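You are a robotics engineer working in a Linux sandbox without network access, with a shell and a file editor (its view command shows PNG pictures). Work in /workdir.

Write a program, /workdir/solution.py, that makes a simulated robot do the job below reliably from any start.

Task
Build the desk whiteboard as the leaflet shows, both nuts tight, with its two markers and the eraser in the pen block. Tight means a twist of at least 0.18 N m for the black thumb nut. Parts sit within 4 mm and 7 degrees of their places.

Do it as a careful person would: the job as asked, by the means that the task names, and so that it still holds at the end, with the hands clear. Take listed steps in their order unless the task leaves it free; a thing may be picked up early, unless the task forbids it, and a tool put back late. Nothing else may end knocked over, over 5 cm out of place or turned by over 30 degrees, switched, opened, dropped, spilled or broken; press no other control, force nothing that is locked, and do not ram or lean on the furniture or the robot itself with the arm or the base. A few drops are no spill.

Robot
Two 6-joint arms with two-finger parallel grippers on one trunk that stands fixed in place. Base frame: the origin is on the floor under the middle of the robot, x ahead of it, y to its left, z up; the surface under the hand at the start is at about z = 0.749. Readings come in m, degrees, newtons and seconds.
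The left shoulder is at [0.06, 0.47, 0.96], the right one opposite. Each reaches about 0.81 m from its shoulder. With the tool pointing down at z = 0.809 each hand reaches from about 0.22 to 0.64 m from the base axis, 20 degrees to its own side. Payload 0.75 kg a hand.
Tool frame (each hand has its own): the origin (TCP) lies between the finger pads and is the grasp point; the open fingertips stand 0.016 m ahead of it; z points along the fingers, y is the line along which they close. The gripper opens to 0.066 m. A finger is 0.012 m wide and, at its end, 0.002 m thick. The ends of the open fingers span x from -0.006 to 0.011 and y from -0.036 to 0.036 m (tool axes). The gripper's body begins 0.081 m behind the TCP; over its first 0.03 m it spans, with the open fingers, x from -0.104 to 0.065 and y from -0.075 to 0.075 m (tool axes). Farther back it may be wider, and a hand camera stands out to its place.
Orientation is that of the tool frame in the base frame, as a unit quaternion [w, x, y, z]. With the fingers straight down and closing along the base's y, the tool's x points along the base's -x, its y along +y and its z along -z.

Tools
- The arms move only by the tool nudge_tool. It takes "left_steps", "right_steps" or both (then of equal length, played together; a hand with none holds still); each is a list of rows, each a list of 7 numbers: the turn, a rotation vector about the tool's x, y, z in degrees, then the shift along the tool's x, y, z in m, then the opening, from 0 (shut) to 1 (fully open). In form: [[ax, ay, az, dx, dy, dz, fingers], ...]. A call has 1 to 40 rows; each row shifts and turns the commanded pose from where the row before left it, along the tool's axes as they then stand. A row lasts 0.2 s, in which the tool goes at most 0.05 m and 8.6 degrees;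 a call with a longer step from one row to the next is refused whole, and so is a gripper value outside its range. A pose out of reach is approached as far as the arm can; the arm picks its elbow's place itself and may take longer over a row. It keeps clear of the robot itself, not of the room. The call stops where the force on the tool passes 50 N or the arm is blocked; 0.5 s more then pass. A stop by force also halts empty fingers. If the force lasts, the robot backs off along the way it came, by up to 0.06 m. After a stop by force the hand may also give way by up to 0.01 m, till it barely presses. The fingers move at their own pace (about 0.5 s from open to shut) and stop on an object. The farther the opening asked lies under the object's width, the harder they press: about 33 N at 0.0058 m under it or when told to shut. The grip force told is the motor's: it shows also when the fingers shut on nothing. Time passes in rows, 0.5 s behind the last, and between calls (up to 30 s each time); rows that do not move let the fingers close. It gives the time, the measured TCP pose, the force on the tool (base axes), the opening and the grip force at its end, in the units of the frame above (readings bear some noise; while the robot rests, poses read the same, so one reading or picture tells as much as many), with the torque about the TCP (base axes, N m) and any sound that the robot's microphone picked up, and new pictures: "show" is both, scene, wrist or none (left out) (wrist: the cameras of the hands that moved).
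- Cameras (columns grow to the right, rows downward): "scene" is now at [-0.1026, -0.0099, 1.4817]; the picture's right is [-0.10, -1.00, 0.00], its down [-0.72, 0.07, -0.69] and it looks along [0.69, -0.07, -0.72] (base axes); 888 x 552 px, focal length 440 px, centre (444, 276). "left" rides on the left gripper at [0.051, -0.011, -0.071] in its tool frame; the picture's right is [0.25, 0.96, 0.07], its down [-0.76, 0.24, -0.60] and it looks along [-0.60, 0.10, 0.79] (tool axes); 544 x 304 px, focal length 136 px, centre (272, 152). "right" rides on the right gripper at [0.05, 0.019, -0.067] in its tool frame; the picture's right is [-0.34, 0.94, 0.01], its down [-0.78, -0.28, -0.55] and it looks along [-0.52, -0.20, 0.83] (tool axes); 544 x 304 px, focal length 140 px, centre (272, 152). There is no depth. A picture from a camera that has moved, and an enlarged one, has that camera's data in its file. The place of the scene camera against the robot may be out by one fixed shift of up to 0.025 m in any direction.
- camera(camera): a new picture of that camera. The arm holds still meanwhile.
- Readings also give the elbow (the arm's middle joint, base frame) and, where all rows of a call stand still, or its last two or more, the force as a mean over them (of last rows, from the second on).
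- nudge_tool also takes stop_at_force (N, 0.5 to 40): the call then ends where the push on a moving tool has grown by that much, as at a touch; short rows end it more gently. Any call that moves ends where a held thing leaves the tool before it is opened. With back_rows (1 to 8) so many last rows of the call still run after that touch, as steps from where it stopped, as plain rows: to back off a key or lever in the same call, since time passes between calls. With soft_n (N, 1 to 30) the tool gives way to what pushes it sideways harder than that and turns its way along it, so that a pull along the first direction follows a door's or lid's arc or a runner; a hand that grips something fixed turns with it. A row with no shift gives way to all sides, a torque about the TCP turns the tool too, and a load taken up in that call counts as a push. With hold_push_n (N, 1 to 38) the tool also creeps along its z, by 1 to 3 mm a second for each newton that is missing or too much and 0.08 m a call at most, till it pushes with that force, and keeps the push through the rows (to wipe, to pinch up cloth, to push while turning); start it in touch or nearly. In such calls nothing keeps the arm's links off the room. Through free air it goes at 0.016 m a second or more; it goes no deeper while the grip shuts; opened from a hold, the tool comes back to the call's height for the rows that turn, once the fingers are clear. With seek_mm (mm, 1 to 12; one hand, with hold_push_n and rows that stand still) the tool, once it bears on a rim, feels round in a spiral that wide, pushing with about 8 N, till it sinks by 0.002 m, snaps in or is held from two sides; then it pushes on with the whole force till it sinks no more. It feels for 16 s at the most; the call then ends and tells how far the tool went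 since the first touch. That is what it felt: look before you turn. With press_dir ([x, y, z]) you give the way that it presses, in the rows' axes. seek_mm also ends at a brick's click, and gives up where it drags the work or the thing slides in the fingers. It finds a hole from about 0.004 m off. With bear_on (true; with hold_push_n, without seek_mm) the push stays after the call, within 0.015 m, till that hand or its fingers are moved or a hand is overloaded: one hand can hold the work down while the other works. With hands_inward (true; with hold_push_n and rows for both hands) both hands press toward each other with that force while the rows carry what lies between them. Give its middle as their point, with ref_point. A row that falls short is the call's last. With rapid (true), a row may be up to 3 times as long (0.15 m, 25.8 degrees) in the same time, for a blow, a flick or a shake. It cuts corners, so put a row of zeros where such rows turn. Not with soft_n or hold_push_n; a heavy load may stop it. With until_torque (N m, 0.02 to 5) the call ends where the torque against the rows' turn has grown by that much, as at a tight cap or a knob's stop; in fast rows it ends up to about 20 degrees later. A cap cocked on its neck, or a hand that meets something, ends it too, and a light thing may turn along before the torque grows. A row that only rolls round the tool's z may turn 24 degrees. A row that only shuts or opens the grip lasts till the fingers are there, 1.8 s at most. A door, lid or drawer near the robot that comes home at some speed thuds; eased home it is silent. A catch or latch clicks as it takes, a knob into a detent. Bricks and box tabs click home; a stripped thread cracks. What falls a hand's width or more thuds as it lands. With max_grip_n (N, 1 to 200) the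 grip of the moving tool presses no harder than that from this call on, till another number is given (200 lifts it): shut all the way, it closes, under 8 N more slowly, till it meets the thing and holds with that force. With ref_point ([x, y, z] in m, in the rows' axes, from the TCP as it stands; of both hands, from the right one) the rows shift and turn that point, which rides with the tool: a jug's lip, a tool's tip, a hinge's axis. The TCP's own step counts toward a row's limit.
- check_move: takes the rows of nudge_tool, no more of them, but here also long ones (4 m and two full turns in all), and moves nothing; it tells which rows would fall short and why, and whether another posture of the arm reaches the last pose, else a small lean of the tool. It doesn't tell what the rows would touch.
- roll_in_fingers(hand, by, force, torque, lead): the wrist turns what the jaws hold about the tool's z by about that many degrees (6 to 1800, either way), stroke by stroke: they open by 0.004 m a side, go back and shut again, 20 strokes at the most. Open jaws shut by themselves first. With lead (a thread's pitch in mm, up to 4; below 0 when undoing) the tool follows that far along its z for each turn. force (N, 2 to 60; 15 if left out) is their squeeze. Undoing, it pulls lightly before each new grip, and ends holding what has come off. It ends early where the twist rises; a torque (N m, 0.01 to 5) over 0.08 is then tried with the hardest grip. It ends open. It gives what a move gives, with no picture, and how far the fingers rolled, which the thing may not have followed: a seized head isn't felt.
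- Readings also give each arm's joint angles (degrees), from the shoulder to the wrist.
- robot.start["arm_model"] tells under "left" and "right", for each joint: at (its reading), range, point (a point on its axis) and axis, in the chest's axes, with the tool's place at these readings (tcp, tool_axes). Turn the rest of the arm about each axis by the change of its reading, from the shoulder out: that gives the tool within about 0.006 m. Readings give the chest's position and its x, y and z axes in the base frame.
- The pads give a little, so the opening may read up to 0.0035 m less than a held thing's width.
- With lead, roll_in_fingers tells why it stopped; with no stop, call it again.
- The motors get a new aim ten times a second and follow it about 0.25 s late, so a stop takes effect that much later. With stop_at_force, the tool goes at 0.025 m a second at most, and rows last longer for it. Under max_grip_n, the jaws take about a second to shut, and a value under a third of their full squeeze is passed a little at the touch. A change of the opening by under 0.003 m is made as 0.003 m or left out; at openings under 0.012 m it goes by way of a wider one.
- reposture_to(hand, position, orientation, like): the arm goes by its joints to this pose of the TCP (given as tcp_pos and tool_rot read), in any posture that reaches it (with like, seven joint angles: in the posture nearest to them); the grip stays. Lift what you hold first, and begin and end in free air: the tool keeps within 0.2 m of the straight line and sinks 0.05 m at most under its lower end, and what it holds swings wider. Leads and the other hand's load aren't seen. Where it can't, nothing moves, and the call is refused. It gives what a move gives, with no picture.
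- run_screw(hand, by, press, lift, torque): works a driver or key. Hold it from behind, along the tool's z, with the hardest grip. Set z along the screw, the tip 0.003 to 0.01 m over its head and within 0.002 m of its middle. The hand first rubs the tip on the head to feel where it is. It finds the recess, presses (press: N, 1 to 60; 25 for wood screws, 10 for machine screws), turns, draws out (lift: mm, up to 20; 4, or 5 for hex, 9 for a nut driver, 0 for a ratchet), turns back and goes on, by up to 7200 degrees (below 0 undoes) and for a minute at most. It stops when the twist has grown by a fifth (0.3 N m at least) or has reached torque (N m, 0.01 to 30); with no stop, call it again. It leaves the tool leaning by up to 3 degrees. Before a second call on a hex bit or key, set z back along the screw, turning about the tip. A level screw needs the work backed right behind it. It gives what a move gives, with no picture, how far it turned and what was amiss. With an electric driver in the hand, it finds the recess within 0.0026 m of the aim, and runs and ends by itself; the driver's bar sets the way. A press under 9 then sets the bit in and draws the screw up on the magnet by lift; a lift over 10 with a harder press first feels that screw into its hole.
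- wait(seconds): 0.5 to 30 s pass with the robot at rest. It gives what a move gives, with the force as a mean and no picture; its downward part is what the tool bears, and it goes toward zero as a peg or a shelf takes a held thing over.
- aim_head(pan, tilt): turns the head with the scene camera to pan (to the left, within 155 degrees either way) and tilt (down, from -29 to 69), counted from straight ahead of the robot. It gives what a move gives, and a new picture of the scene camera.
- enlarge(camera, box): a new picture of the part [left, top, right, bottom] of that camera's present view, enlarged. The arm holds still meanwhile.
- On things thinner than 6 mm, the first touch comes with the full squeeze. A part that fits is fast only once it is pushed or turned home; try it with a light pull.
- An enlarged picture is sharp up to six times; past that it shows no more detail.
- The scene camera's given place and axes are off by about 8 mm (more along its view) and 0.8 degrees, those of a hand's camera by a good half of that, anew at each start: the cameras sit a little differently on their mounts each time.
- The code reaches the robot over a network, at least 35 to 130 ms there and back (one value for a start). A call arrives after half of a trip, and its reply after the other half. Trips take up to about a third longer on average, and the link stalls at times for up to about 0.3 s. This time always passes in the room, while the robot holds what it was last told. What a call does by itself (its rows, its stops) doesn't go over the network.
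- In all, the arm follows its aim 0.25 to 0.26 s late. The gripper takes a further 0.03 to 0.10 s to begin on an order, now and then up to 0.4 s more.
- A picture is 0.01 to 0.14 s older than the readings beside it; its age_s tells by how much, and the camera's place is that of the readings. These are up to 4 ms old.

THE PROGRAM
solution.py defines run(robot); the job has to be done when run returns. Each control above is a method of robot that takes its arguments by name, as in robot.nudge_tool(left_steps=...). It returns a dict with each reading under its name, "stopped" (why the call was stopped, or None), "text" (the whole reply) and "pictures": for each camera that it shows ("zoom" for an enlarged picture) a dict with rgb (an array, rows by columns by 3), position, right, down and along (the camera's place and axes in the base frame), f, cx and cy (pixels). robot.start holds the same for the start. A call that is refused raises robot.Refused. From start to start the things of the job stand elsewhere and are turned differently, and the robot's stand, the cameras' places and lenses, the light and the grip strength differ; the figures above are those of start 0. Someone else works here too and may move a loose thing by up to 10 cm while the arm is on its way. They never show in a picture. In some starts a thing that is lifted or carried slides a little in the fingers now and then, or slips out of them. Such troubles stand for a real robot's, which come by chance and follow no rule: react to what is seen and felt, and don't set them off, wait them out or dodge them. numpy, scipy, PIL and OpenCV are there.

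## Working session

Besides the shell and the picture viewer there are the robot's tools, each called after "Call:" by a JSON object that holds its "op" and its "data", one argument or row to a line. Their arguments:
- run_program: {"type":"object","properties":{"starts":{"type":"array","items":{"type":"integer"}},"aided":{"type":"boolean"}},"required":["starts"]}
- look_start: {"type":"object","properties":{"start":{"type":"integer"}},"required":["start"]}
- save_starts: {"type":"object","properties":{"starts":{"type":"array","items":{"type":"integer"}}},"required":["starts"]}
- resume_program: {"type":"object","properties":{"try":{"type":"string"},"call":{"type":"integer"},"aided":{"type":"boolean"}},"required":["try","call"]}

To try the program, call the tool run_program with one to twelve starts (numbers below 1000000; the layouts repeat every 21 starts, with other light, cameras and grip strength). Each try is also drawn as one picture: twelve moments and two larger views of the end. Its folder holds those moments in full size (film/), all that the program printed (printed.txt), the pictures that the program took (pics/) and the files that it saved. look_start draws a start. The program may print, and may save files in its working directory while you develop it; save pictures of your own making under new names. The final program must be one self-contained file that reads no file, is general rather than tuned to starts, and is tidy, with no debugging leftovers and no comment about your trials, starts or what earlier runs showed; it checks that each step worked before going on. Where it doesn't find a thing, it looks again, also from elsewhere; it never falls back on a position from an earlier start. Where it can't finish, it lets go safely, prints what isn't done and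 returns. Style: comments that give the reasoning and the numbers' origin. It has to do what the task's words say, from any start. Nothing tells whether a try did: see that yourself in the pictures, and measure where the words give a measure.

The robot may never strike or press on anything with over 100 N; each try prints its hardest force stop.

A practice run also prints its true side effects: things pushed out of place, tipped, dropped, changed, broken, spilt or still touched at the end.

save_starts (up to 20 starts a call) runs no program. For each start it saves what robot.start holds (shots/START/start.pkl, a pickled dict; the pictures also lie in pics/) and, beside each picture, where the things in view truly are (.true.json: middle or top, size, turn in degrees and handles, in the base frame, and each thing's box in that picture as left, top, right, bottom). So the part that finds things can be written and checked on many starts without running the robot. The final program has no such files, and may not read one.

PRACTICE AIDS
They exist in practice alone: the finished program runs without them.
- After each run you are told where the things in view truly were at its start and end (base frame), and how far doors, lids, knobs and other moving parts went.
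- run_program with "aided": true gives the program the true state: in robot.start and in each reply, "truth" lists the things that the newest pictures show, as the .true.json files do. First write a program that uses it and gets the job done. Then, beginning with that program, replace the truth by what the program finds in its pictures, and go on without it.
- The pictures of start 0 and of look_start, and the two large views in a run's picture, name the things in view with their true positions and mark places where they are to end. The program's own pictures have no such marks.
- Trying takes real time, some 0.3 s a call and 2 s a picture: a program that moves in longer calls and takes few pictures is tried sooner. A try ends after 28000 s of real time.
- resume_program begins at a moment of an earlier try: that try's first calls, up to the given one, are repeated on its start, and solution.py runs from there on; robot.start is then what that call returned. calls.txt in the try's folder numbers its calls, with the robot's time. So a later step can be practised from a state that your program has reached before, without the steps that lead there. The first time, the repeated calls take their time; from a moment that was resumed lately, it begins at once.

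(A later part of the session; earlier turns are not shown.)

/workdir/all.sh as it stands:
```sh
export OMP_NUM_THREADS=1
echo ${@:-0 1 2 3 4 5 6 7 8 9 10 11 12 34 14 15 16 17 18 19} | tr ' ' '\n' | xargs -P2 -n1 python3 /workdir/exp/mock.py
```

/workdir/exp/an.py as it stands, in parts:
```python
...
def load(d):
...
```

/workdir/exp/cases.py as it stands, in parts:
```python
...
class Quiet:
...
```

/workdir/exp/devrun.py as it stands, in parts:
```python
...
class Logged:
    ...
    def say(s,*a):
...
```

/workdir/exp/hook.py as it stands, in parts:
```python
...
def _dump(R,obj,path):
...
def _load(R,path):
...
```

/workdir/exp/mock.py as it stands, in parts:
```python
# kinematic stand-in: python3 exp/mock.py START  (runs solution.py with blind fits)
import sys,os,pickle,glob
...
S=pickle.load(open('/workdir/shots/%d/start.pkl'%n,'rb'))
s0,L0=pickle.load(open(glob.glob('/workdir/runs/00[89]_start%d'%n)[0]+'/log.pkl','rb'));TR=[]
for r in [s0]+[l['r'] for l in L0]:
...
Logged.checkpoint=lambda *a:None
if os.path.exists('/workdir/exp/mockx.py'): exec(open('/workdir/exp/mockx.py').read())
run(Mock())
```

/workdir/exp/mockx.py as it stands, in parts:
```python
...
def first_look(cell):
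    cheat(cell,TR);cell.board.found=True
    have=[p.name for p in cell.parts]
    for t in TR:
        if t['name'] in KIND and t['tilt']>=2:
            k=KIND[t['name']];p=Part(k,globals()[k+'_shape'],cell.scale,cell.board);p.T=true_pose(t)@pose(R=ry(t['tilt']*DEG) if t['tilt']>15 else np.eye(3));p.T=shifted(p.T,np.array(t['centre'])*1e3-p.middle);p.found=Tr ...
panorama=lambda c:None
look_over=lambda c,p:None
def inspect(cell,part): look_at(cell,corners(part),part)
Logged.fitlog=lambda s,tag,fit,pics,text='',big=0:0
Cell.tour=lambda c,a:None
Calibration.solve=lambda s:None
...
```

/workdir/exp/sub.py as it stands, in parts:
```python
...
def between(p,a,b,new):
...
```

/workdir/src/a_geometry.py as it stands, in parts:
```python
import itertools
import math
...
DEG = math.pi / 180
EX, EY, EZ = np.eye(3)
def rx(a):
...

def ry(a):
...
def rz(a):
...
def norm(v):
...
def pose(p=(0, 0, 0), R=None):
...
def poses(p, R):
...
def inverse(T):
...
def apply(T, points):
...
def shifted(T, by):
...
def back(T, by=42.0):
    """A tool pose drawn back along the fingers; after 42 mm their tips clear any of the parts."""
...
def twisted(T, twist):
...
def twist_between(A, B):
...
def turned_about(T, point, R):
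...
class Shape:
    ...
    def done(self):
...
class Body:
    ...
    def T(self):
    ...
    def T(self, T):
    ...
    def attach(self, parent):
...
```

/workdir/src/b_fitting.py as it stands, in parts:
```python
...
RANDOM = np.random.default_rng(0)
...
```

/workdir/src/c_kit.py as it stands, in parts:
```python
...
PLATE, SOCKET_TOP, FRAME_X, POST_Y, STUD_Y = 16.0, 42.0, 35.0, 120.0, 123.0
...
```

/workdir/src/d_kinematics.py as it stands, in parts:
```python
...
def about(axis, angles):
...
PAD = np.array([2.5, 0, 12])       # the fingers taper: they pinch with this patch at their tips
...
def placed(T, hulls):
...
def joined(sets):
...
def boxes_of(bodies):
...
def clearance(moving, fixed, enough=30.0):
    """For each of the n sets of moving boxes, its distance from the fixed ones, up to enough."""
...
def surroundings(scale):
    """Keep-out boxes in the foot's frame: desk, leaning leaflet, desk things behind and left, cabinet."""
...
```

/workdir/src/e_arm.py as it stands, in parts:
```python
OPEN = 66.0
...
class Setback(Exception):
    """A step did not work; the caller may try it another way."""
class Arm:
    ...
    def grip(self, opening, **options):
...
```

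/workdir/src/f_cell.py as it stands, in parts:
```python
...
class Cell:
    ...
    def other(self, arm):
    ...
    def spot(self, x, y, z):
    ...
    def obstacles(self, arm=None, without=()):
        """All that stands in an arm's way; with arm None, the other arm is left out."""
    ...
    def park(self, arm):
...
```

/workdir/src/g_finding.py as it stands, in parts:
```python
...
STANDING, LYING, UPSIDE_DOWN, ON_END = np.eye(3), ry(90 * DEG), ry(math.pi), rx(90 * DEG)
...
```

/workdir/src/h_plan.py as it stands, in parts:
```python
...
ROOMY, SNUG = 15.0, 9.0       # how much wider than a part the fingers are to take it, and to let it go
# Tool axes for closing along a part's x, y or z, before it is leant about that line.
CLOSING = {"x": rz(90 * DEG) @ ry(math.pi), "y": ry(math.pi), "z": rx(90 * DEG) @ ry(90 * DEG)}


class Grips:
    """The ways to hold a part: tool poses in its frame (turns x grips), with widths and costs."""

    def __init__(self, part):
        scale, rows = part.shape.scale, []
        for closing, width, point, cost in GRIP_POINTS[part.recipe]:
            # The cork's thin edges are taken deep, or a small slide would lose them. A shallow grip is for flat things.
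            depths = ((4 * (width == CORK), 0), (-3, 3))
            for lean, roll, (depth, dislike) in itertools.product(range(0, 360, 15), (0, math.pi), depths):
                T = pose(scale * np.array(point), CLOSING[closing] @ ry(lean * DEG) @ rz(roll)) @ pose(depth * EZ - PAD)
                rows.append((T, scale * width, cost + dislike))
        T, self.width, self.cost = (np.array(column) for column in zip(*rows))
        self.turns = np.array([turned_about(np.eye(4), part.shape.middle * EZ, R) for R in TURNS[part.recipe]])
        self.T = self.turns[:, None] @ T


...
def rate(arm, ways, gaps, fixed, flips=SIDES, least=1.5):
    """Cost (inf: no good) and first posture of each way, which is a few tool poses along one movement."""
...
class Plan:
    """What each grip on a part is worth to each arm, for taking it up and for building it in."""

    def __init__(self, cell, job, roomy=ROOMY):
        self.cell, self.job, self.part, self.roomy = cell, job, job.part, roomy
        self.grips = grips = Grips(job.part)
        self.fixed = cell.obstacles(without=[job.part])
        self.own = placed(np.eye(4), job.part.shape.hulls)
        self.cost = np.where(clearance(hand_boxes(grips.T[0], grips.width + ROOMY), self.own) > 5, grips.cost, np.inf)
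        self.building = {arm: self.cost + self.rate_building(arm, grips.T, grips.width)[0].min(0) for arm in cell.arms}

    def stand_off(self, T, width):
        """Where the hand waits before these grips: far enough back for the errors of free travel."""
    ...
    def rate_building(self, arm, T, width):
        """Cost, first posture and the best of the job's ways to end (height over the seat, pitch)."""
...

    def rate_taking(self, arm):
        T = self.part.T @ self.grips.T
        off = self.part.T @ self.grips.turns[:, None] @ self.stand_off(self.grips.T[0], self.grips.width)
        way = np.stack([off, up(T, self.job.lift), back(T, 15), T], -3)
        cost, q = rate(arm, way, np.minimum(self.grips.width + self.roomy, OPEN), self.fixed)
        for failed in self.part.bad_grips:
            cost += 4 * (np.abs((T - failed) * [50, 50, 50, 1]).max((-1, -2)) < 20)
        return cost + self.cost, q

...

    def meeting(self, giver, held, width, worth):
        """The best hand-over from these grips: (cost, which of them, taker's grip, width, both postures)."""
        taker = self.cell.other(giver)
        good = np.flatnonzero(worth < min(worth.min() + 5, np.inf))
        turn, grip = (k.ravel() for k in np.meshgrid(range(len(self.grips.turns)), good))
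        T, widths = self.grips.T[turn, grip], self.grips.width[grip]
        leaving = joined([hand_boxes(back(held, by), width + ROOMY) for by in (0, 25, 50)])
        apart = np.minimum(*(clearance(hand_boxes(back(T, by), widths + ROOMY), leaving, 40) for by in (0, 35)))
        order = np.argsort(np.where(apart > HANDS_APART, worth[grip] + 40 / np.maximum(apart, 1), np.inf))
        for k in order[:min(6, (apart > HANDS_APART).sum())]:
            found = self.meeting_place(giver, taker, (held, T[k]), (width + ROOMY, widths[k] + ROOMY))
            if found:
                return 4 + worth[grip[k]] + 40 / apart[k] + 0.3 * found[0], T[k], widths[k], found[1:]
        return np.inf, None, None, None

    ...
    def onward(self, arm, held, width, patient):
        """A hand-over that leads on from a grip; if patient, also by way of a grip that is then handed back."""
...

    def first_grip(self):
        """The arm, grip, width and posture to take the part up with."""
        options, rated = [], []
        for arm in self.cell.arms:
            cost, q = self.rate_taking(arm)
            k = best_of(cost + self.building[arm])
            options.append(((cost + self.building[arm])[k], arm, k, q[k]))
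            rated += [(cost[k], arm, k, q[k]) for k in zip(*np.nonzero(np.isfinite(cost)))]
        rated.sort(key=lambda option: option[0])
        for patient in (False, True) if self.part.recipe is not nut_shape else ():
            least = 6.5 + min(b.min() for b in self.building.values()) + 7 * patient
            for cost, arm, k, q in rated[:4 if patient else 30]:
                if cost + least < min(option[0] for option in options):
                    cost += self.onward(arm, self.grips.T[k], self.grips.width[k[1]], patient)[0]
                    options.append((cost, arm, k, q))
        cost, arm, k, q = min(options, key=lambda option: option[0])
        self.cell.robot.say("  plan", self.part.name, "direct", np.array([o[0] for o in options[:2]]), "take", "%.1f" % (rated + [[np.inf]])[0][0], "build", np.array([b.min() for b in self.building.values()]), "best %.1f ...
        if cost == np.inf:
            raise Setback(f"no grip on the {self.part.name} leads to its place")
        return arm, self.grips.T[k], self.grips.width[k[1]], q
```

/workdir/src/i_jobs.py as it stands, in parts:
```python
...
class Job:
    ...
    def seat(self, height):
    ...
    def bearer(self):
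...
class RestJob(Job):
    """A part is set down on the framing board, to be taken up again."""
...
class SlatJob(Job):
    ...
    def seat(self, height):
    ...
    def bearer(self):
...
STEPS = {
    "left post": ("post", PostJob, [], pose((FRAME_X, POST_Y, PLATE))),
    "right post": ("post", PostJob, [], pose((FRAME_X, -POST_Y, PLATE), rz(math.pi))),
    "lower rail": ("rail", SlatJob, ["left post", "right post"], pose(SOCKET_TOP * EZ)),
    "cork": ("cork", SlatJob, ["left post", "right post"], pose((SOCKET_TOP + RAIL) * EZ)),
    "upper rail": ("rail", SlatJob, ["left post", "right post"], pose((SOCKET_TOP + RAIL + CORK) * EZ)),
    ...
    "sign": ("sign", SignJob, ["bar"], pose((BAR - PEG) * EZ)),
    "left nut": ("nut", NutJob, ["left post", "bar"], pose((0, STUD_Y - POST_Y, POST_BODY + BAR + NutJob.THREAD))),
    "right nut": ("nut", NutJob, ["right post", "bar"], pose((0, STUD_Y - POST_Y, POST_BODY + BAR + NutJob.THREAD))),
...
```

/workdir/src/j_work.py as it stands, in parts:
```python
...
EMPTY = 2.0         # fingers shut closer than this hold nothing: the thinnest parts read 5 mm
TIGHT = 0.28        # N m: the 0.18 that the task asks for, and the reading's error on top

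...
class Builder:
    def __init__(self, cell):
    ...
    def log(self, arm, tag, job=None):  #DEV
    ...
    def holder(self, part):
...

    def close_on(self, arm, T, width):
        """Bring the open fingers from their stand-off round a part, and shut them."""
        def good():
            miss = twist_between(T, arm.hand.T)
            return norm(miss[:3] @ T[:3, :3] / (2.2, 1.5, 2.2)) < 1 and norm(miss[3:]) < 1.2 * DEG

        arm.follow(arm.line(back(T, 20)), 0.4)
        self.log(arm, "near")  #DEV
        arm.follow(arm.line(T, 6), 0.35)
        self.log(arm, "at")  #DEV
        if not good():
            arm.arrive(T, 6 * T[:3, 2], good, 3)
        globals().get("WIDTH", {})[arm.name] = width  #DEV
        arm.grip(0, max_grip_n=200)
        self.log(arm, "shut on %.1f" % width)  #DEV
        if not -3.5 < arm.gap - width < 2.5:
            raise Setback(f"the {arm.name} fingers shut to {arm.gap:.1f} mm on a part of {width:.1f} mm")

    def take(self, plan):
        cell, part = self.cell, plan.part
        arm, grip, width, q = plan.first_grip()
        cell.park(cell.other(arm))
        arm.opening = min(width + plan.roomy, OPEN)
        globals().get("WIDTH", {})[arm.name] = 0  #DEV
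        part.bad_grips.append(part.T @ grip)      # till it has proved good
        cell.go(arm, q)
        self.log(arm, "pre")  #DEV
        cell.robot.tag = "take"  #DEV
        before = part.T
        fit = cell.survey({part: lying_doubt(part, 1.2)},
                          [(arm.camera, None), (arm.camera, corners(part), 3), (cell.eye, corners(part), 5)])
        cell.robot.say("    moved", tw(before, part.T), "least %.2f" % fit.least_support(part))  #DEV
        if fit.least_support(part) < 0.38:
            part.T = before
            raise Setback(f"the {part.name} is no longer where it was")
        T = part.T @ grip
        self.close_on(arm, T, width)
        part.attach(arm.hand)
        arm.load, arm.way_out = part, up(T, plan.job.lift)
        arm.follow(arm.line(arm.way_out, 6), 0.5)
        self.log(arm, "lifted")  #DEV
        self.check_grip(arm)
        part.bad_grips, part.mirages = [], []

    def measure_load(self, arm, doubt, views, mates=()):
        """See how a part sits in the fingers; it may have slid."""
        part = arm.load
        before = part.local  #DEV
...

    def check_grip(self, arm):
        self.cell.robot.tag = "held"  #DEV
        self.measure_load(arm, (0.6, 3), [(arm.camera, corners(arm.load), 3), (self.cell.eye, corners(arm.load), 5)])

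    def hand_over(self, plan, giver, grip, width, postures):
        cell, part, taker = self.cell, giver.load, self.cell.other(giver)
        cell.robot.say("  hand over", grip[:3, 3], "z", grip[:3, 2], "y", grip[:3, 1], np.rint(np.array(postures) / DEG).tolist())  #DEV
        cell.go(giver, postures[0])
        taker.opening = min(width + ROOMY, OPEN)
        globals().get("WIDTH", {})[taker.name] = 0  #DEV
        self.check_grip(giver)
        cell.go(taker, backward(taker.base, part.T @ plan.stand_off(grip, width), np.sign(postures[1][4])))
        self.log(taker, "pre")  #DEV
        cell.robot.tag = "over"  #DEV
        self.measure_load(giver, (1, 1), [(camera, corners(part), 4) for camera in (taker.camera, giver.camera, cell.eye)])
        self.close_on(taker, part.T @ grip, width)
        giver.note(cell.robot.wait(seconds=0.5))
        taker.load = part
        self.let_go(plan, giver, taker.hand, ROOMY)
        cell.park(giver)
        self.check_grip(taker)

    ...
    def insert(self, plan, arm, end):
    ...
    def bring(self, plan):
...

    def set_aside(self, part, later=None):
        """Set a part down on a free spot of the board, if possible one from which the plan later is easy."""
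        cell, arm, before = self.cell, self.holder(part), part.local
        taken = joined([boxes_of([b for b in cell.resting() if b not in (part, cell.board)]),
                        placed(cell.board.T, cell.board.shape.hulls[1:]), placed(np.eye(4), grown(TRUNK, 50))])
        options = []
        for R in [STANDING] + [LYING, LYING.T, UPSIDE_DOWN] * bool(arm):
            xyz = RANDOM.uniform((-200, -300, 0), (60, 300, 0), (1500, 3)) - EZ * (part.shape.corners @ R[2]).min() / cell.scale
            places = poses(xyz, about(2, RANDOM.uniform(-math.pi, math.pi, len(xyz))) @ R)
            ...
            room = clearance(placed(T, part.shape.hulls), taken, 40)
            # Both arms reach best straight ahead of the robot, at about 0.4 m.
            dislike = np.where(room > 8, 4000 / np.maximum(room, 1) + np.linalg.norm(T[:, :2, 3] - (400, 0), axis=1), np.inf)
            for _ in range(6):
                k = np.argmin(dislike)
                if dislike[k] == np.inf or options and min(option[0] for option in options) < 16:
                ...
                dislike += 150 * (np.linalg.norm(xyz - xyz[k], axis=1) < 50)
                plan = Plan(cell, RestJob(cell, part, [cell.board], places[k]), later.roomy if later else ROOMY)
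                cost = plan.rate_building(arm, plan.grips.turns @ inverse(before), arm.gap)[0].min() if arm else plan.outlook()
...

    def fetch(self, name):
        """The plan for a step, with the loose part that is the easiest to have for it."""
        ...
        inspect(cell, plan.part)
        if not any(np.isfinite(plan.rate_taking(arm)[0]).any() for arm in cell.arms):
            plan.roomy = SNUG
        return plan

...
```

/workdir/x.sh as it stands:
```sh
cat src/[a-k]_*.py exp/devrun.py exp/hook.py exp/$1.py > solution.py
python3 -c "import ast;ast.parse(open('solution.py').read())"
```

```bash
cd /workdir && python3 - <<'E'
import sys;sys.path.insert(0,'exp');from sub import *
sub('exp/mock.py',"glob.glob('/workdir/runs/00[89]_start%d'%n)[0]+'/log.pkl'","'/workdir/data/col/%d/log.pkl'%(42+n%21)")
sub('exp/mockx.py',"p.found=True;cell.parts.append(p)","""p.found=True;cell.parts.append(p)
            for nm,L,fo,sw in pickle.load(open('/workdir/data/scene%d.pkl'%(n%21),'rb')):
                if nm==k and fo and norm(L[:3,3]-p.local[:3,3])<40 and abs(math.acos(min(1,L[2,2]))/DEG-t['tilt'])<6: m=p.middle;p.local=L;p.T=shifted(p.T,m-p.middle)
    if os.environ.get('DUMP'): _dump(cell.robot,cell,'/workdir/data/cell%d.pkl'%(n%21));os._exit(0)
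look_again=lambda c:None
Cell.follow_foot=lambda c,p=None:None""")
E
sh x.sh full; DUMP=1 sh all.sh; export OMP_NUM_THREADS=1; cat > /tmp/a.py <<'E'
exec(open('/workdir/exp/cases.py').read())
for n in range(20):
    c=_load(Quiet(),'/workdir/data/cell%d.pkl'%n)
    print(n,len(c.parts),np.rint(c.board.T[:2,3]),'%.3f'%c.scale,*['%s%s%s'%(p.name,np.rint(apply(inverse(c.board.T),p.middle)/c.scale).astype(int),'t%.0f'%(math.acos(min(1,p.T[2,2]))/DEG) if p.T[2,2]<.999 else '') for p in c.parts if p.name in('nut','sign','eraser') or p.T[2,2]<.999])
E
python3 /tmp/a.py | sed -E 's/\[ +/[/g; s/ +/ /g'
```

```text
0 14 [453. -91.] 0.989 sign[-211 -142 18] eraser[-120 -133 16] nut[54 -196 8] nut[-65 -392 0]t16
1 14 [564. -15.] 0.939 sign[4 -407 9] eraser[29 -213 16] nut[-110 -63 8] nut[-100 50 8]
2 14 [500. -39.] 0.958 eraser[-146 -366 16] nut[-124 -122 8] nut[8 -215 8] sign[-196 -123 14]t23
3 14 [494. 30.] 0.993 sign[-192 -100 18] eraser[13 -372 16] nut[81 -172 8] nut[-243 -218 3]t90
4 14 [463. 110.] 0.925 sign[-104 -215 18] nut[-237 -49 -2] nut[33 -201 8] eraser[-235 -297 13]t8
5 14 [531. -9.] 0.991 sign[9 -291 18] eraser[-123 -131 16] nut[-36 -224 7] nut[-109 95 7]
6 14 [524. 100.] 0.987 eraser[-23 -209 16] nut[-184 -86 7] nut[-94 -105 7] sign[94 -287 6]t90
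7 14 [567. 26.] 0.954 sign[-188 -169 22] nut[-91 -213 8] nut[-150 -163 8] eraser[117 -227 13]t12
8 14 [437. -164.] 0.999 sign[-114 56 18] eraser[-122 -224 16] nut[89 -107 8] nut[-112 -70 8]
9 14 [489. -60.] 0.991 eraser[-218 -58 16] nut[-172 -86 7] nut[98 -166 7] sign[-63 -361 18]
10 14 [496. 4.] 0.945 sign[-147 -151 18] eraser[-238 -265 8] nut[-99 -38 8] nut[-239 -86 -1] rail[-71 311 14]t3
11 14 [514. -25.] 0.988 sign[-133 53 18] eraser[-184 -30 16] nut[-200 -303 8] nut[111 -207 1]t19
12 14 [459. -57.] 0.946 sign[-139 17 18] nut[-109 -75 7] nut[-99 -178 7] rail[-61 311 13]t4 block[-234 63 12]t10 eraser[-100 -404 12]t6
13 14 [535. -46.] 0.989 eraser[-93 -189 16] nut[86 -168 8] nut[-124 -370 8] rail[-58 308 13]t4 sign[-230 -103 4]t95
14 14 [554. -69.] 0.954 sign[-188 -170 21] eraser[57 -217 16] nut[-43 -409 -2] nut[111 -124 0]t15
15 14 [535. 65.] 0.953 sign[-154 -231 18] eraser[-127 -166 16] nut[-28 -307 8] nut[-105 112 8]
16 14 [490. 102.] 0.946 sign[-154 -206 18] eraser[-66 -233 16] nut[71 -373 7] nut[-170 -363 7]
17 14 [537. -86.] 0.943 sign[-92 -208 18] eraser[87 -301 16] nut[1 -371 8] nut[107 -130 2]t44
18 14 [485. -13.] 0.971 eraser[-218 -316 16] nut[114 -161 -2] nut[12 -398 -2] sign[-217 -4 6]t90
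19 14 [564. -113.] 0.980 sign[-99 -297 18] eraser[-112 -373 16] nut[-161 -89 7] nut[109 -290 0]t17
```

```bash
cd /workdir && export OMP_NUM_THREADS=1; cat > exp/feas.py <<'E'
exec(open('/workdir/exp/cases.py').read())
def built(n,upto):
    c=_load(Quiet(),'/workdir/data/cell%d.pkl'%n);b=Builder(c)
    for name,(kind,K,mates,place) in STEPS.items():
        ps=[p for p in c.parts if p.name==kind and p.parent is c.board]
        jobs=[K(c,p,[b.done[m].part for m in mates] or [c.foot],place) for p in ps]
        if name==upto: return c,b,jobs
        j=jobs[0];j.part.T=j.seat(0);j.part.attach(j.bearer());b.done[name]=j
def where(c,p): return np.rint(apply(inverse(c.board.T),p.middle)/c.scale).astype(int)
E
cat > /tmp/a.py <<'E'
exec(open('/workdir/exp/feas.py').read())
for n in range(20):
  for up in ('sign','left nut','block','eraser'):
    st=up;del up
    exec(compile(open('/workdir/src/a_geometry.py').read().split('def up')[0][-1:]+'def up(T,by): return shifted(T,by*EZ)','x','exec'))
    c,b,jobs=built(n,st)
    for j in jobs:
        P=Plan(c,j);t=[P.rate_taking(a)[0].min() for a in c.arms]
        if min(t)>3:
            c0=built(n,'left post')[0];p0=c0.parts[c.parts.index(j.part)];P0=Plan(c0,RestJob(c0,p0,[c0.board],np.eye(4)));t0=[P0.rate_taking(a)[0].min() for a in c0.arms]
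            P0.roomy=SNUG;t1=[P0.rate_taking(a)[0].min() for a in c0.arms]
            P0.fixed=placed(c.board.T,surroundings(c.scale)[:1]);t2=[P0.rate_taking(a)[0].min() for a in c0.arms]
            P0.fixed=joined([P0.fixed,boxes_of([c0.board,c0.foot])]);t3=[P0.rate_taking(a)[0].min() for a in c0.arms]
            print(n,j.part.name,where(c,j.part),'late',np.array(t),'early',np.array(t0),'snug',np.array(t1),'desk only',np.array(t2),'+board',np.array(t3))
E
python3 /tmp/a.py
```

```text
6 sign [  94 -287    6] late [inf inf] early [inf inf] snug [inf inf] desk only [inf inf] +board [inf inf]
7 eraser [ 117 -227   13] late [ inf 8.28] early [inf inf] snug [inf inf] desk only [ inf 3.96] +board [ inf 8.28]
8 nut [  89 -107    8] late [inf inf] early [ inf 1.28] snug [ inf 1.28] desk only [ inf 0.79] +board [ inf 1.28]
11 sign [-133   53   18] late [4.83 7.36] early [4.83 7.36] snug [3.02 5.61] desk only [0.88 0.95] +board [0.88 0.95]
11 block [-95 -22  14] late [inf inf] early [inf inf] snug [4.34 2.8 ] desk only [1.19 0.89] +board [3.61 2.8 ]
12 block [-234   63   12] late [inf inf] early [inf inf] snug [inf inf] desk only [0.84 0.78] +board [0.85 0.78]
13 sign [-230 -103    4] late [ inf 4.75] early [ inf 4.75] snug [ inf 4.18] desk only [ inf 1.74] +board [ inf 4.18]
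13 nut [  86 -168    8] late [ inf 6.24] early [ inf 3.18] snug [ inf 3.18] desk only [ inf 1.21] +board [ inf 3.18]
14 nut [ 111 -124    0] late [inf inf] early [ inf 8.26] snug [ inf 8.09] desk only [ inf 3.42] +board [ inf 8.09]
17 nut [ 107 -130    2] late [inf inf] early [inf 6.9] snug [ inf 6.97] desk only [ inf 2.22] +board [ inf 5.45]
18 sign [-217   -4    6] late [4.62 4.29] early [4.62 4.29] snug [4.62 4.29] desk only [1.67 1.44] +board [4.62 4.29]
18 nut [ 114 -161   -2] late [inf inf] early [ inf 5.47] snug [ inf 5.47] desk only [ inf 3.05] +board [ inf 4.44]
19 nut [ 109 -290    0] late [ inf 5.56] early [ inf 6.31] snug [ inf 6.31] desk only [ inf 1.63] +board [ inf 5.38]
```

```bash
cd /workdir && export OMP_NUM_THREADS=1; cat > /tmp/a.py <<'E'
exec(open('/workdir/exp/feas.py').read())
for n,st in ((6,'sign'),(12,'block'),(11,'block'),(7,'eraser'),(13,'sign'),(18,'sign'),(14,'left nut'),(17,'left nut')):
    c,b,jobs=built(n,st);j=jobs[-1]
    if 'nut' in st: c=built(n,'left post')[0];j=RestJob(c,[p for p in c.parts if p.name=='nut'][-1],[c.board],np.eye(4))
    P=Plan(c,j);G=P.grips.T
    print(n,j.part.middle,j.part.T[:3,:3].T.ravel())
    out=[]
    for s in (-24,-18,-12,-6,0,6,12,18,24):
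        P.grips.T=G@turned_about(np.eye(4),PAD,rx(s*DEG));P.roomy=SNUG
        out.append(min(P.rate_taking(a)[0].min() for a in c.arms))
    print('   ',np.array(out))
E
python3 /tmp/a.py; grep -n "def ease" -B12 -A8 src/d_kinematics.py | tail -24
```

```text
6 [ 641. -174.  756.] [ 0.   -0.    1.   -0.64  0.77  0.   -0.77 -0.64  0.  ]
    [inf inf inf inf inf inf inf inf inf]
12 [233. -21. 775.] [ 0.98 -0.07  0.17  0.06  1.    0.05 -0.17 -0.03  0.98]
    [1.81 1.22 2.13 6.55  inf 6.87 2.18 1.4  1.87]
11 [422.   -53.   765.83] [ 1.    0.07  0.   -0.07  1.    0.    0.    0.    1.  ]
    [3.06 1.81 1.95 3.07 2.8  3.08 1.97 1.78 2.79]
7 [ 693. -182.  761.] [ 0.61  0.78 -0.15 -0.77  0.63  0.14  0.21  0.03  0.98]
    [6.09 3.72 3.78 5.76 8.28 9.23 4.05 3.76 4.83]
13 [ 322. -175.  770.] [ 0.19  0.06 -0.98 -0.73 -0.66 -0.18 -0.65  0.75 -0.08]
    [ inf 6.35 3.07 2.75 4.18 2.88 4.65 6.3   inf]
18 [276. -39. 757.] [ 0.   -0.   -1.    0.28  0.96  0.    0.96 -0.28  0.  ]
    [ inf  inf 2.7  2.69 4.29 2.43 2.68  inf  inf]
14 [ 668. -180.  754.] [ 0.64  0.75 -0.16 -0.73  0.66  0.2   0.26 -0.    0.97]
    [ inf  inf  inf  inf 8.09  inf  inf  inf  inf]
17 [ 638. -209.  753.] [ 0.66 -0.41 -0.63  0.28  0.91 -0.3   0.7   0.02  0.71]
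    [6.73 7.18 6.13 7.03 6.97 7.5   inf  inf  inf]
62-
63-def reach(q):
64-    """How far the wrist is out from the waist's axis."""
65-    return UPPER * np.sin(q[..., 1] + CRANK) + FORE * np.sin(q[..., 1] + q[..., 2])
66-
67-
68-def slack(q):
69-    """Degrees to spare before a joint's end, a straight elbow or a wrist over the waist."""
70-    spare = np.minimum(q - LOW, HIGH - q).min(-1) / DEG
71-    return np.minimum(spare, np.minimum((q[..., 2] - CRANK) / DEG - 10, (reach(q) - 90) / 5))
72-
73-
74:def ease(q):
75-    """The same, for postures to work in: there the wrist may not be straight either."""
76-    return np.minimum(slack(q), np.abs(q[..., 4]) / DEG - 8)
77-
78-
79-# ----------------------------------------------------------------------------
80-# Room. Everything is a set of boxes (middles, axes, half sizes).
81-# ----------------------------------------------------------------------------
82-def spans(*rows):
```

```bash
cd /workdir && python3 - <<'E'
import sys;sys.path.insert(0,'exp');from sub import *
h='src/h_plan.py';j='src/j_work.py'
sub(h,"""    def __init__(self, cell, job, roomy=ROOMY):
        self.cell, self.job, self.part, self.roomy = cell, job, job.part, roomy""","""    def __init__(self, cell, job):
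        self.cell, self.job, self.part = cell, job, job.part""")
between(h,"    def rate_taking(self, arm):","    def meeting(self",'''    def takings(self):
        """The ways to take the part up, the cheapest first."""
        grips, found = self.grips, []
        square, away = self.part.T @ grips.T, inverse(grips.T[0]) @ self.stand_off(grips.T[0], grips.width)
        pads = (square @ pose(PAD))[..., :3, 3]
        for roomy, tilt, yaw, dislike in APPROACHES:
            if found and min(taking.cost for taking in found) < dislike + 3:
                break
            T = square @ turned_about(np.eye(4), PAD, rx(tilt * DEG))
            T = poses(pads - pads @ rz(-yaw * DEG), np.broadcast_to(rz(yaw * DEG), T[..., :3, :3].shape)) @ T
            cosine = np.minimum((T[..., :3, 1] * square[..., :3, 1]).sum(-1), 1)
            span = (grips.width + 14 * np.sqrt(1 - cosine ** 2)) / cosine      # a fingertip is 14 mm wide
            way, opening = np.stack([T @ away, up(T, self.job.lift), back(T, 15), T], -3), np.minimum(span + roomy, OPEN)
            extra = self.cost + np.where(span < OPEN - 5, dislike, np.inf)
            for failed in self.part.bad_grips:
                extra += 4 * (np.abs((T - failed) * [50, 50, 50, 1]).max((-1, -2)) < 20)
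            for arm in self.cell.arms:
                cost, q = rate(arm, way, opening, self.fixed)
                found += [Taking(cost[k] + extra[k], arm, q[k], inverse(self.part.T) @ T[k], grips.T[k], grips.width[k[1]],
                                 span[k], opening[k], self.building[arm][k[1]]) for k in zip(*np.nonzero(cost + extra < np.inf))]
        return sorted(found, key=lambda taking: taking.cost)

    def outlook(self):
        """What the whole job will roughly cost."""
        changed = min(cost.min() for cost in self.building.values()) + (8 if self.part.recipe is not nut_shape else np.inf)
        return min((taking.cost + min(taking.building, changed) for taking in self.takings()), default=np.inf)

''')
between(h,"    def first_grip(self):",None,'''    def first_grip(self):
        """The taking from which the part gets to its place most easily."""
        takings = self.takings()
        options = [(np.inf, None)] + [(taking.cost + taking.building, taking) for taking in takings]
        direct = min(option[0] for option in options)  #DEV
        for patient in (False, True) if self.part.recipe is not nut_shape else ():
            least = 6.5 + min(b.min() for b in self.building.values()) + 7 * patient
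            for taking in takings[:4 if patient else 30]:
                if taking.cost + least < min(option[0] for option in options):
                    options.append((taking.cost + self.onward(taking.arm, taking.square, taking.width, patient)[0], taking))
        cost, taking = min(options, key=lambda option: option[0])
        self.cell.robot.say("  plan", self.part.name, "direct %.1f take %.1f" % (direct, takings[0].cost if takings else np.inf), "build", np.array([b.min() for b in self.building.values()]), "best %.1f" % cost, *((taking.arm.name, apply(taking.grip, PAD), "z", taking.grip[:3, 2], "y", taking.grip[:3, 1], "span %.0f" % taking.span) if taking else ()))  #DEV
        if cost == np.inf:
            raise Setback(f"no grip on the {self.part.name} leads to its place")
        return taking
''')
sub(h,'''class Grips:''','''# How the open fingers may come round a part: extra opening, tilt and yaw (degrees) against the square grip, cost.
# Where room or reach is short they come askew, and the part turns between them as they shut.
APPROACHES = [(ROOMY, 0, 0, 0), (SNUG, 0, 0, 1), (SNUG, 12, 0, 2), (SNUG, -12, 0, 2), (SNUG, 0, 33, 6), (SNUG, 0, -33, 6)]
Taking = collections.namedtuple("Taking", "cost arm posture grip square width span opening building")


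class Grips:''')
sub(h,"ry(90 * DEG)}\n\n\n# How","ry(90 * DEG)}\n# How")
sub(j,"def close_on(self, arm, T, width):","def close_on(self, arm, T, width, span):")
sub(j,"if not -3.5 < arm.gap - width < 2.5:","if not max(width - 3.5, EMPTY) < arm.gap < span + 2.5:")
sub(j,"self.close_on(taker, part.T @ grip, width)","self.close_on(taker, part.T @ grip, width, width)")
sub(j,"""        arm, grip, width, q = plan.first_grip()
        cell.park(cell.other(arm))
        arm.opening = min(width + plan.roomy, OPEN)""","""        _, arm, q, grip, square, width, span, opening, _ = plan.first_grip()
        cell.park(cell.other(arm))
        arm.opening = opening""")
sub(j,"""        self.close_on(arm, T, width)
""","""        self.close_on(arm, T, width, span)
""")
sub(j,"""        self.log(arm, "lifted")  #DEV
        self.check_grip(arm)""","""        self.log(arm, "lifted")  #DEV
        if span > width + 1:
            # The gap tells how far the part has turned square to the fingers; the pads give by about 1 mm.
            turn = twist_between(part.local, inverse(square) @ grip @ part.local)
            part.local = twisted(part.local, np.clip((span - 1 - arm.gap) / (span - width), 0, 0.8) * turn)
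            self.check_grip(arm, (3, 20))
        self.check_grip(arm)""")
sub(j,"def check_grip(self, arm):","def check_grip(self, arm, doubt=(0.6, 3)):")
sub(j,"self.measure_load(arm, (0.6, 3), [","self.measure_load(arm, doubt, [")
sub(j,", later.roomy if later else ROOMY)",")")
sub(j,"""        if not any(np.isfinite(plan.rate_taking(arm)[0]).any() for arm in cell.arms):
            plan.roomy = SNUG
""","")
sub('src/a_geometry.py',"import itertools","import collections\nimport itertools")
E
cat > ms.sh <<'E'
for i in ${@:-0 1 2 3 4 5 6 7 8 9 10 11 12 34 14 15 16 17 18 19}; do echo -n "$i: $(grep -c ===== /tmp/mock$i/out.txt) ho$(grep -c 'hand over' /tmp/mock$i/out.txt) as$(grep -c 'aside' /tmp/mock$i/out.txt) sw$(grep swing /tmp/mock$i/out.txt | awk '{printf " %s/%s",$7,$9}') $(tail -1 /tmp/mock$i/out.txt | cut -d' ' -f4) | "; grep 'SETBACK\|CRASH' /tmp/mock$i/out.txt | cut -c1-200 | head -1; done
E
sh x.sh full; sh all.sh 6 12 11 7 34 18 14 17 19 0 9 3; sh ms.sh 6 12 11 7 34 18 14 17 19 0 9 3
```

```text
6: 8 ho4 as0 sw c21] | [231 t468 w19 c19] SETBACK no grip on the sign leads to its place first_grip:2030 < take:2229 < bring:2454 < step:2538 < <lambda>:2628 < persist:2591
12: 14 ho6 as0 sw 112/30 168/30 c29] | 11: 14 ho8 as0 sw 96/30 104/30 c27] | 7: 14 ho8 as1 sw 80/30 80/45 c27] | 34: 14 ho8 as1 sw 104/45 112/45 c26] | 18: 14 ho7 as1 sw 128/30 120/30 c34] | 14: 14 ho10 as1 sw 80/45 96/30 c174] | 17: 10 ho5 as8 sw 72/45 c59] | [313 t664 w35 c35] SETBACK no grip on the nut leads to its place first_grip:2030 < take:2229 < bring:2454 < step:2538 < <lambda>:2628 < persist:2591
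19: 9 ho7 as7 sw c53] | [296 t590 w31 c30] SETBACK no grip on the nut leads to its place first_grip:2030 < take:2229 < bring:2454 < step:2538 < <lambda>:2628 < persist:2591
0: 14 ho5 as0 sw 96/30 264/0 c30] | 9: 14 ho7 as1 sw 96/30 144/30 c36] | 3: 14 ho6 as1 sw 128/30 104/30 c31] | 
```

```bash
cd /workdir && export OMP_NUM_THREADS=1; for i in 17 19; do grep "plan nut\|aside" /tmp/mock$i/out.txt | cut -c1-170 | head -6; done; awk '{c=substr($4,2)+0; if(c-p>12)print p,substr($0,1,150); p=c}' /tmp/mock14/out.txt; cat > /tmp/a.py <<'E'
exec(open('/workdir/exp/feas.py').read())
c,b,jobs=built(6,'sign');P=Plan(c,jobs[0])
for yaw in (-50,-40,-30,30,40,50):
  o=[]
  for tilt in (0,12,-12,20,-20):
    APPROACHES=[(SNUG,tilt,yaw,0)];t=P.takings();o.append(t[0].cost if t else np.inf)
  print(yaw,np.array(o))
for n,st in ((19,'left nut'),(17,'left nut'),(17,'right nut'),(14,'left nut')):
    c,b,jobs=built(n,st);P=Plan(c,jobs[0]);G=P.grips.T[0]
    lean=np.rint(np.arctan2(G[:,2,0],-G[:,2,2])/DEG).astype(int)
    for a in c.arms: print(n,st,a.name,sorted(set((int(l),round(float(x),1)) for l,x in zip(lean,P.building[a]) if x<20)))
    print('  take',sorted(set((t.arm.name[0],int(round(math.atan2(t.grip[2,0],-t.grip[2,2])/DEG))) for t in P.takings())))
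E
python3 /tmp/a.py
```

```text
[9 t16 w3 c3]   aside nut [inf inf inf inf inf inf] [-98.51  84.16   0.  ]
[280 t596 w31 c30]   plan nut direct 14.0 take 1.4 build [1.23 1.7 ] best 14.0 right [0.   0.   9.91] z [-0.5  -0.5  -0.71] y [ 0.71 -0.71 -0.  ] span 25
[313 t664 w35 c34]   aside nut [inf inf inf inf inf inf] [-197.05  188.78    0.  ]
[313 t664 w35 c35]   plan nut direct inf take inf build [ inf 0.95] best inf
[319 t673 w39 c38]   aside nut [inf inf inf inf inf inf] [-197.34  214.26    0.  ]
[319 t673 w39 c39]   plan nut direct inf take inf build [ inf 0.95] best inf
[296 t590 w31 c30]   aside nut [inf inf inf inf inf inf] [-196.27  173.01    0.  ]
[296 t590 w31 c30]   plan nut direct inf take 1.2 build [1.48 1.63] best inf
[302 t600 w35 c34]   aside nut [inf inf inf inf inf inf] [-199.87  159.74    0.  ]
[302 t600 w35 c34]   plan nut direct inf take 1.2 build [1.48 1.63] best inf
[307 t608 w39 c38]   aside nut [inf inf inf inf inf inf] [-198.05  164.79    0.  ]
[307 t608 w39 c38]   plan nut direct inf take 1.2 build [1.48 1.63] best inf
30 [451 t862 w153 c151]   plan red marker direct inf take 0.8 build [7.36 1.23] best 22.1 left [-0.   -0.   74.41] z [ 0.    0.26 -0.97] y [-1. -0.  0.] 
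151 [458 t876 w175 c173]   hand over [-4.78 -2.76 36.75] z [0.22 0.13 0.97] y [-0.5   0.87  0.  ] [[-30.0, 23.0, 74.0, -55.0, 61.0, -62.0], [44.0, 32.0, 1
0 [501 t969 w176 c174] END
-50 [inf inf inf inf inf]
-40 [inf inf inf inf inf]
-30 [inf inf inf inf inf]
30 [inf inf inf inf inf]
40 [inf inf inf inf inf]
50 [inf inf inf inf inf]
19 left nut left [(-120, 3.7), (-120, 6.6), (-105, 2.3), (-105, 5.3), (-90, 1.6), (-90, 4.6), (-75, 1.5), (-75, 4.4), (-60, 1.6), (-60, 4.4), (60, 1.7), (60, 4.5), (75, 1.9), (75, 4.7), (90, 2.2), (90, 4.8), (105, 3.9), (105, 6.7)]
19 left nut right [(-90, 5.1), (-90, 8.1), (-75, 1.7), (-75, 4.6), (-60, 1.6), (-60, 4.4), (60, 1.7), (60, 4.5), (75, 5.4)]
  take []
17 left nut left [(-120, 4.9), (-105, 1.9), (-105, 4.9), (-90, 1.4), (-90, 4.4), (-75, 1.2), (-75, 4.2), (-60, 1.3), (-60, 4.2), (-45, 1.4), (-45, 4.2), (45, 1.5), (45, 4.3), (60, 1.4), (60, 4.3), (75, 1.4), (75, 4.4), (90, 1.6), (90, 4.6), (105, 2.0), (105, 4.9)]
17 left nut right [(-105, 11.1), (-90, 2.7), (-90, 5.6), (-75, 1.7), (-75, 4.6), (-60, 1.7), (-60, 4.5), (-45, 9.3), (-45, 10.1), (45, 12.1), (60, 1.8), (60, 4.6), (75, 4.6), (75, 5.1), (90, 4.7), (90, 7.6)]
  take [('r', 0), ('r', 16)]
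17 right nut left []
17 right nut right [(-120, 2.1), (-120, 5.1), (-105, 1.4), (-105, 4.4), (-90, 1.1), (-90, 4.1), (-75, 1.0), (-75, 4.0), (-60, 1.0), (-60, 3.9), (-45, 1.0), (-45, 3.9), (-30, 1.0), (-30, 3.9), (-15, 1.2), (-15, 4.1), (15, 1.3), (15, 4.2), (30, 1.1), (30, 3.9), (45, 1.0), (45, 3.9), (60, 1.0), (60, 4.0), (75, 1.1), (75, 4.1), (90, 1.2), (90, 4.2), (105, 1.5), (105, 4.5), (120, 2.1), (120, 5.1)]
  take []
14 left nut left [(-120, 3.5), (-120, 6.5), (-105, 1.7), (-105, 4.7), (-90, 1.3), (-90, 4.3), (-75, 1.2), (-75, 4.2), (-60, 1.2), (-60, 4.1), (-45, 1.4), (-45, 4.1), (45, 1.4), (45, 4.3), (60, 1.3), (60, 4.2), (75, 1.3), (75, 4.2), (90, 1.4), (90, 4.4), (105, 1.8), (105, 4.8)]
14 left nut right [(-90, 5.2), (-90, 7.4), (-75, 1.8), (-75, 4.6), (-60, 1.9), (-60, 4.7), (60, 2.1), (60, 4.8), (75, 5.3), (90, 7.0), (90, 9.1)]
  take []
```

```bash
cd /workdir && python3 - <<'E'
import sys;sys.path.insert(0,'exp');from sub import *
h='src/h_plan.py';j='src/j_work.py'
sub(h,"""                found += [Taking(cost[k] + extra[k], arm, q[k], inverse(self.part.T) @ T[k], grips.T[k], grips.width[k[1]],
                                 span[k], opening[k], self.building[arm][k[1]]) for k in zip(*np.nonzero(cost + extra < np.inf))]
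""","""                cost += extra
                found += [Taking(cost[k], arm, q[k], inverse(self.part.T) @ T[k], grips.T[k], grips.width[k[1]], span[k],
                                 opening[k], self.building[arm][k[1]])
                          for k in zip(cost.argmin(0), itertools.count()) if cost[k] < np.inf]
""")
sub(h,"rows.append((T, scale * width, cost + dislike))","rows.append((T, scale * width, cost + dislike, depth >= 0))")
sub(h,"T, self.width, self.cost = (","T, self.width, self.cost, self.deep = (")
sub(h,"good = np.flatnonzero(worth < min(worth.min() + 5, np.inf))","good = np.flatnonzero(self.grips.deep & (worth < worth.min() + 5))")
between(j,"    def set_aside(self","    def fetch(self",'''    def free_spots(self, part, R, ledge):
        """A few poses (board's frame, nominal sizes) at which the part rests on a ledge with room about it."""
        cell, (x0, x1, y0, y1, z) = self.cell, ledge
        xyz = RANDOM.uniform((x0, y0, z), (x1, y1, z), (1500, 3)) - EZ * (part.shape.corners @ R[2]).min() / cell.scale
        places = poses(xyz, about(2, RANDOM.uniform(-math.pi, math.pi, len(xyz))) @ R)
        T = cell.board.T @ poses(cell.scale * xyz, places[:, :3, :3])
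        middles, axes, halves = cell.obstacles(without=[part])
        higher = middles[:, 2] + (np.abs(axes[:, 2]) * halves).sum(1) > cell.spot(0, 0, z + 1)[2]
        room = clearance(placed(T, part.shape.hulls), (middles[higher], axes[higher], halves[higher]), 40)
        # Both arms reach best straight ahead of the robot, at about 0.4 m.
        dislike = np.where(room > 8, 4000 / np.maximum(room, 1) + np.linalg.norm(T[:, :2, 3] - (400, 0), axis=1), np.inf)
        for _ in range(4):
            k = np.argmin(dislike)
            if dislike[k] < np.inf:
                yield places[k]
            dislike += 150 * (np.linalg.norm(xyz - xyz[k], axis=1) < 50)

    def set_aside(self, part, later=None):
        """Set a part down on a free spot, if possible one from which the plan later is easy."""
        cell, arm, before = self.cell, self.holder(part), part.local
        best = np.inf, None
        for R, ledge in itertools.product([STANDING] + [LYING, LYING.T, UPSIDE_DOWN] * bool(arm),
                                          LEDGES if part.recipe is nut_shape else LEDGES[:1]):
            for place in self.free_spots(part, R, ledge):
                if best[0] < 16:
                    break
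                plan = Plan(cell, RestJob(cell, part, [cell.board], place))
                cost = plan.rate_building(arm, plan.grips.turns @ inverse(before), arm.gap)[0].min() if arm else plan.outlook()
                cell.robot.say("    spot", place[:3, 3], "%.1f" % cost)  #DEV
                if later and cost < np.inf:
                    part.T = plan.job.seat(0)
                    cost, part.local = cost + later.outlook(), before
                best = min(best, (cost, plan), key=lambda option: option[0])
        cost, plan = best
        cell.robot.say("  aside", part.name, "%.1f" % cost, plan and plan.job.place[:3, 3])  #DEV
        if plan:
            self.bring(plan)
            part.T, part.sways = plan.job.seat(0), False
        return bool(plan)

''')
sub(j,"TIGHT = 0.28","""# Where a part may be set down (x0, x1, y0, y1, z): on the board; a nut also on the foot's plate or the
# sign's holder, from which a hand can take it with a flat lean.
LEDGES = [(-200, 60, -300, 300, 0), (-50, -35, -135, 135, PLATE), (-188, -188, -178, -162, 14)]
TIGHT = 0.28""")
E
sh x.sh full; sh all.sh 14 17 19 ; sh ms.sh 14 17 19;  for i in 17 19; do grep "plan nut\|aside\|spot" /tmp/mock$i/out.txt | cut -c1-170 | head -12; done
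```

```text
14: 14 ho10 as1 sw 80/45 96/30 c55] | 17: 10 ho5 as8 sw 72/45 c84] | [311 t659 w38 c37] SETBACK no grip on the nut leads to its place first_grip:2032 < take:2234 < bring:2459 < step:2552 < <lambda>:2642 < persist:2605
19: 14 ho8 as1 sw 32/90 120/30 c49] | [9 t16 w1 c1]     spot [-98.51  84.16   0.  ] inf
[9 t16 w1 c1]     spot [-101.68   23.38    0.  ] inf
[9 t16 w2 c2]     spot [-124.82 -112.87    0.  ] inf
[9 t16 w2 c2]     spot [-197.42  102.86    0.  ] inf
[9 t16 w3 c3]     spot [-49.74  28.17  16.  ] inf
[9 t16 w3 c3]     spot [-48.75 -23.17  16.  ] inf
[9 t16 w4 c4]     spot [-48.94 126.83  16.  ] inf
[9 t16 w4 c4]     spot [-49.74  28.17  16.  ] inf
[9 t16 w5 c5]     spot [-188.   -162.03   14.  ] inf
[9 t16 w5 c5]     spot [-188.   -162.03   14.  ] inf
[9 t16 w6 c6]     spot [-188.   -162.03   14.  ] inf
[9 t16 w7 c7]     spot [-188.   -162.03   14.  ] inf
[298 t572 w24 c24]     spot [-196.95  192.25    0.  ] 5.2
[298 t572 w25 c25]     spot [-195.93  141.63    0.  ] 4.0
[298 t572 w25 c25]     spot [-109.22   28.58    0.  ] 2.9
[298 t572 w26 c26]     spot [-123.49  -19.71    0.  ] 2.6
[298 t572 w26 c26]     spot [-48.42  29.43  16.  ] 3.8
[298 t572 w27 c26]   aside nut 10.6 [-48.42  29.43  16.  ]
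[298 t572 w27 c27]   plan nut direct 3.8 take 1.2 build [5.04 2.08] best 3.8 right [ 0.   -0.   10.29] z [-0.22 -0.13 -0.97] y [-0.5   0.87  0.  ] span 25
[318 t611 w27 c27]   plan nut direct 6.9 take 2.0 build [1.48 1.63] best 6.9 right [ 0.   -0.   10.29] z [ 0.43  0.75 -0.5 ] y [-0.87  0.5  -0.  ] span 25
[356 t682 w28 c28]   plan nut direct 7.3 take 5.6 build [ inf 0.93] best 7.3 right [-0.    0.   10.29] z [ 0.26  0.   -0.97] y [ 0. -1.  0.] span 25
```

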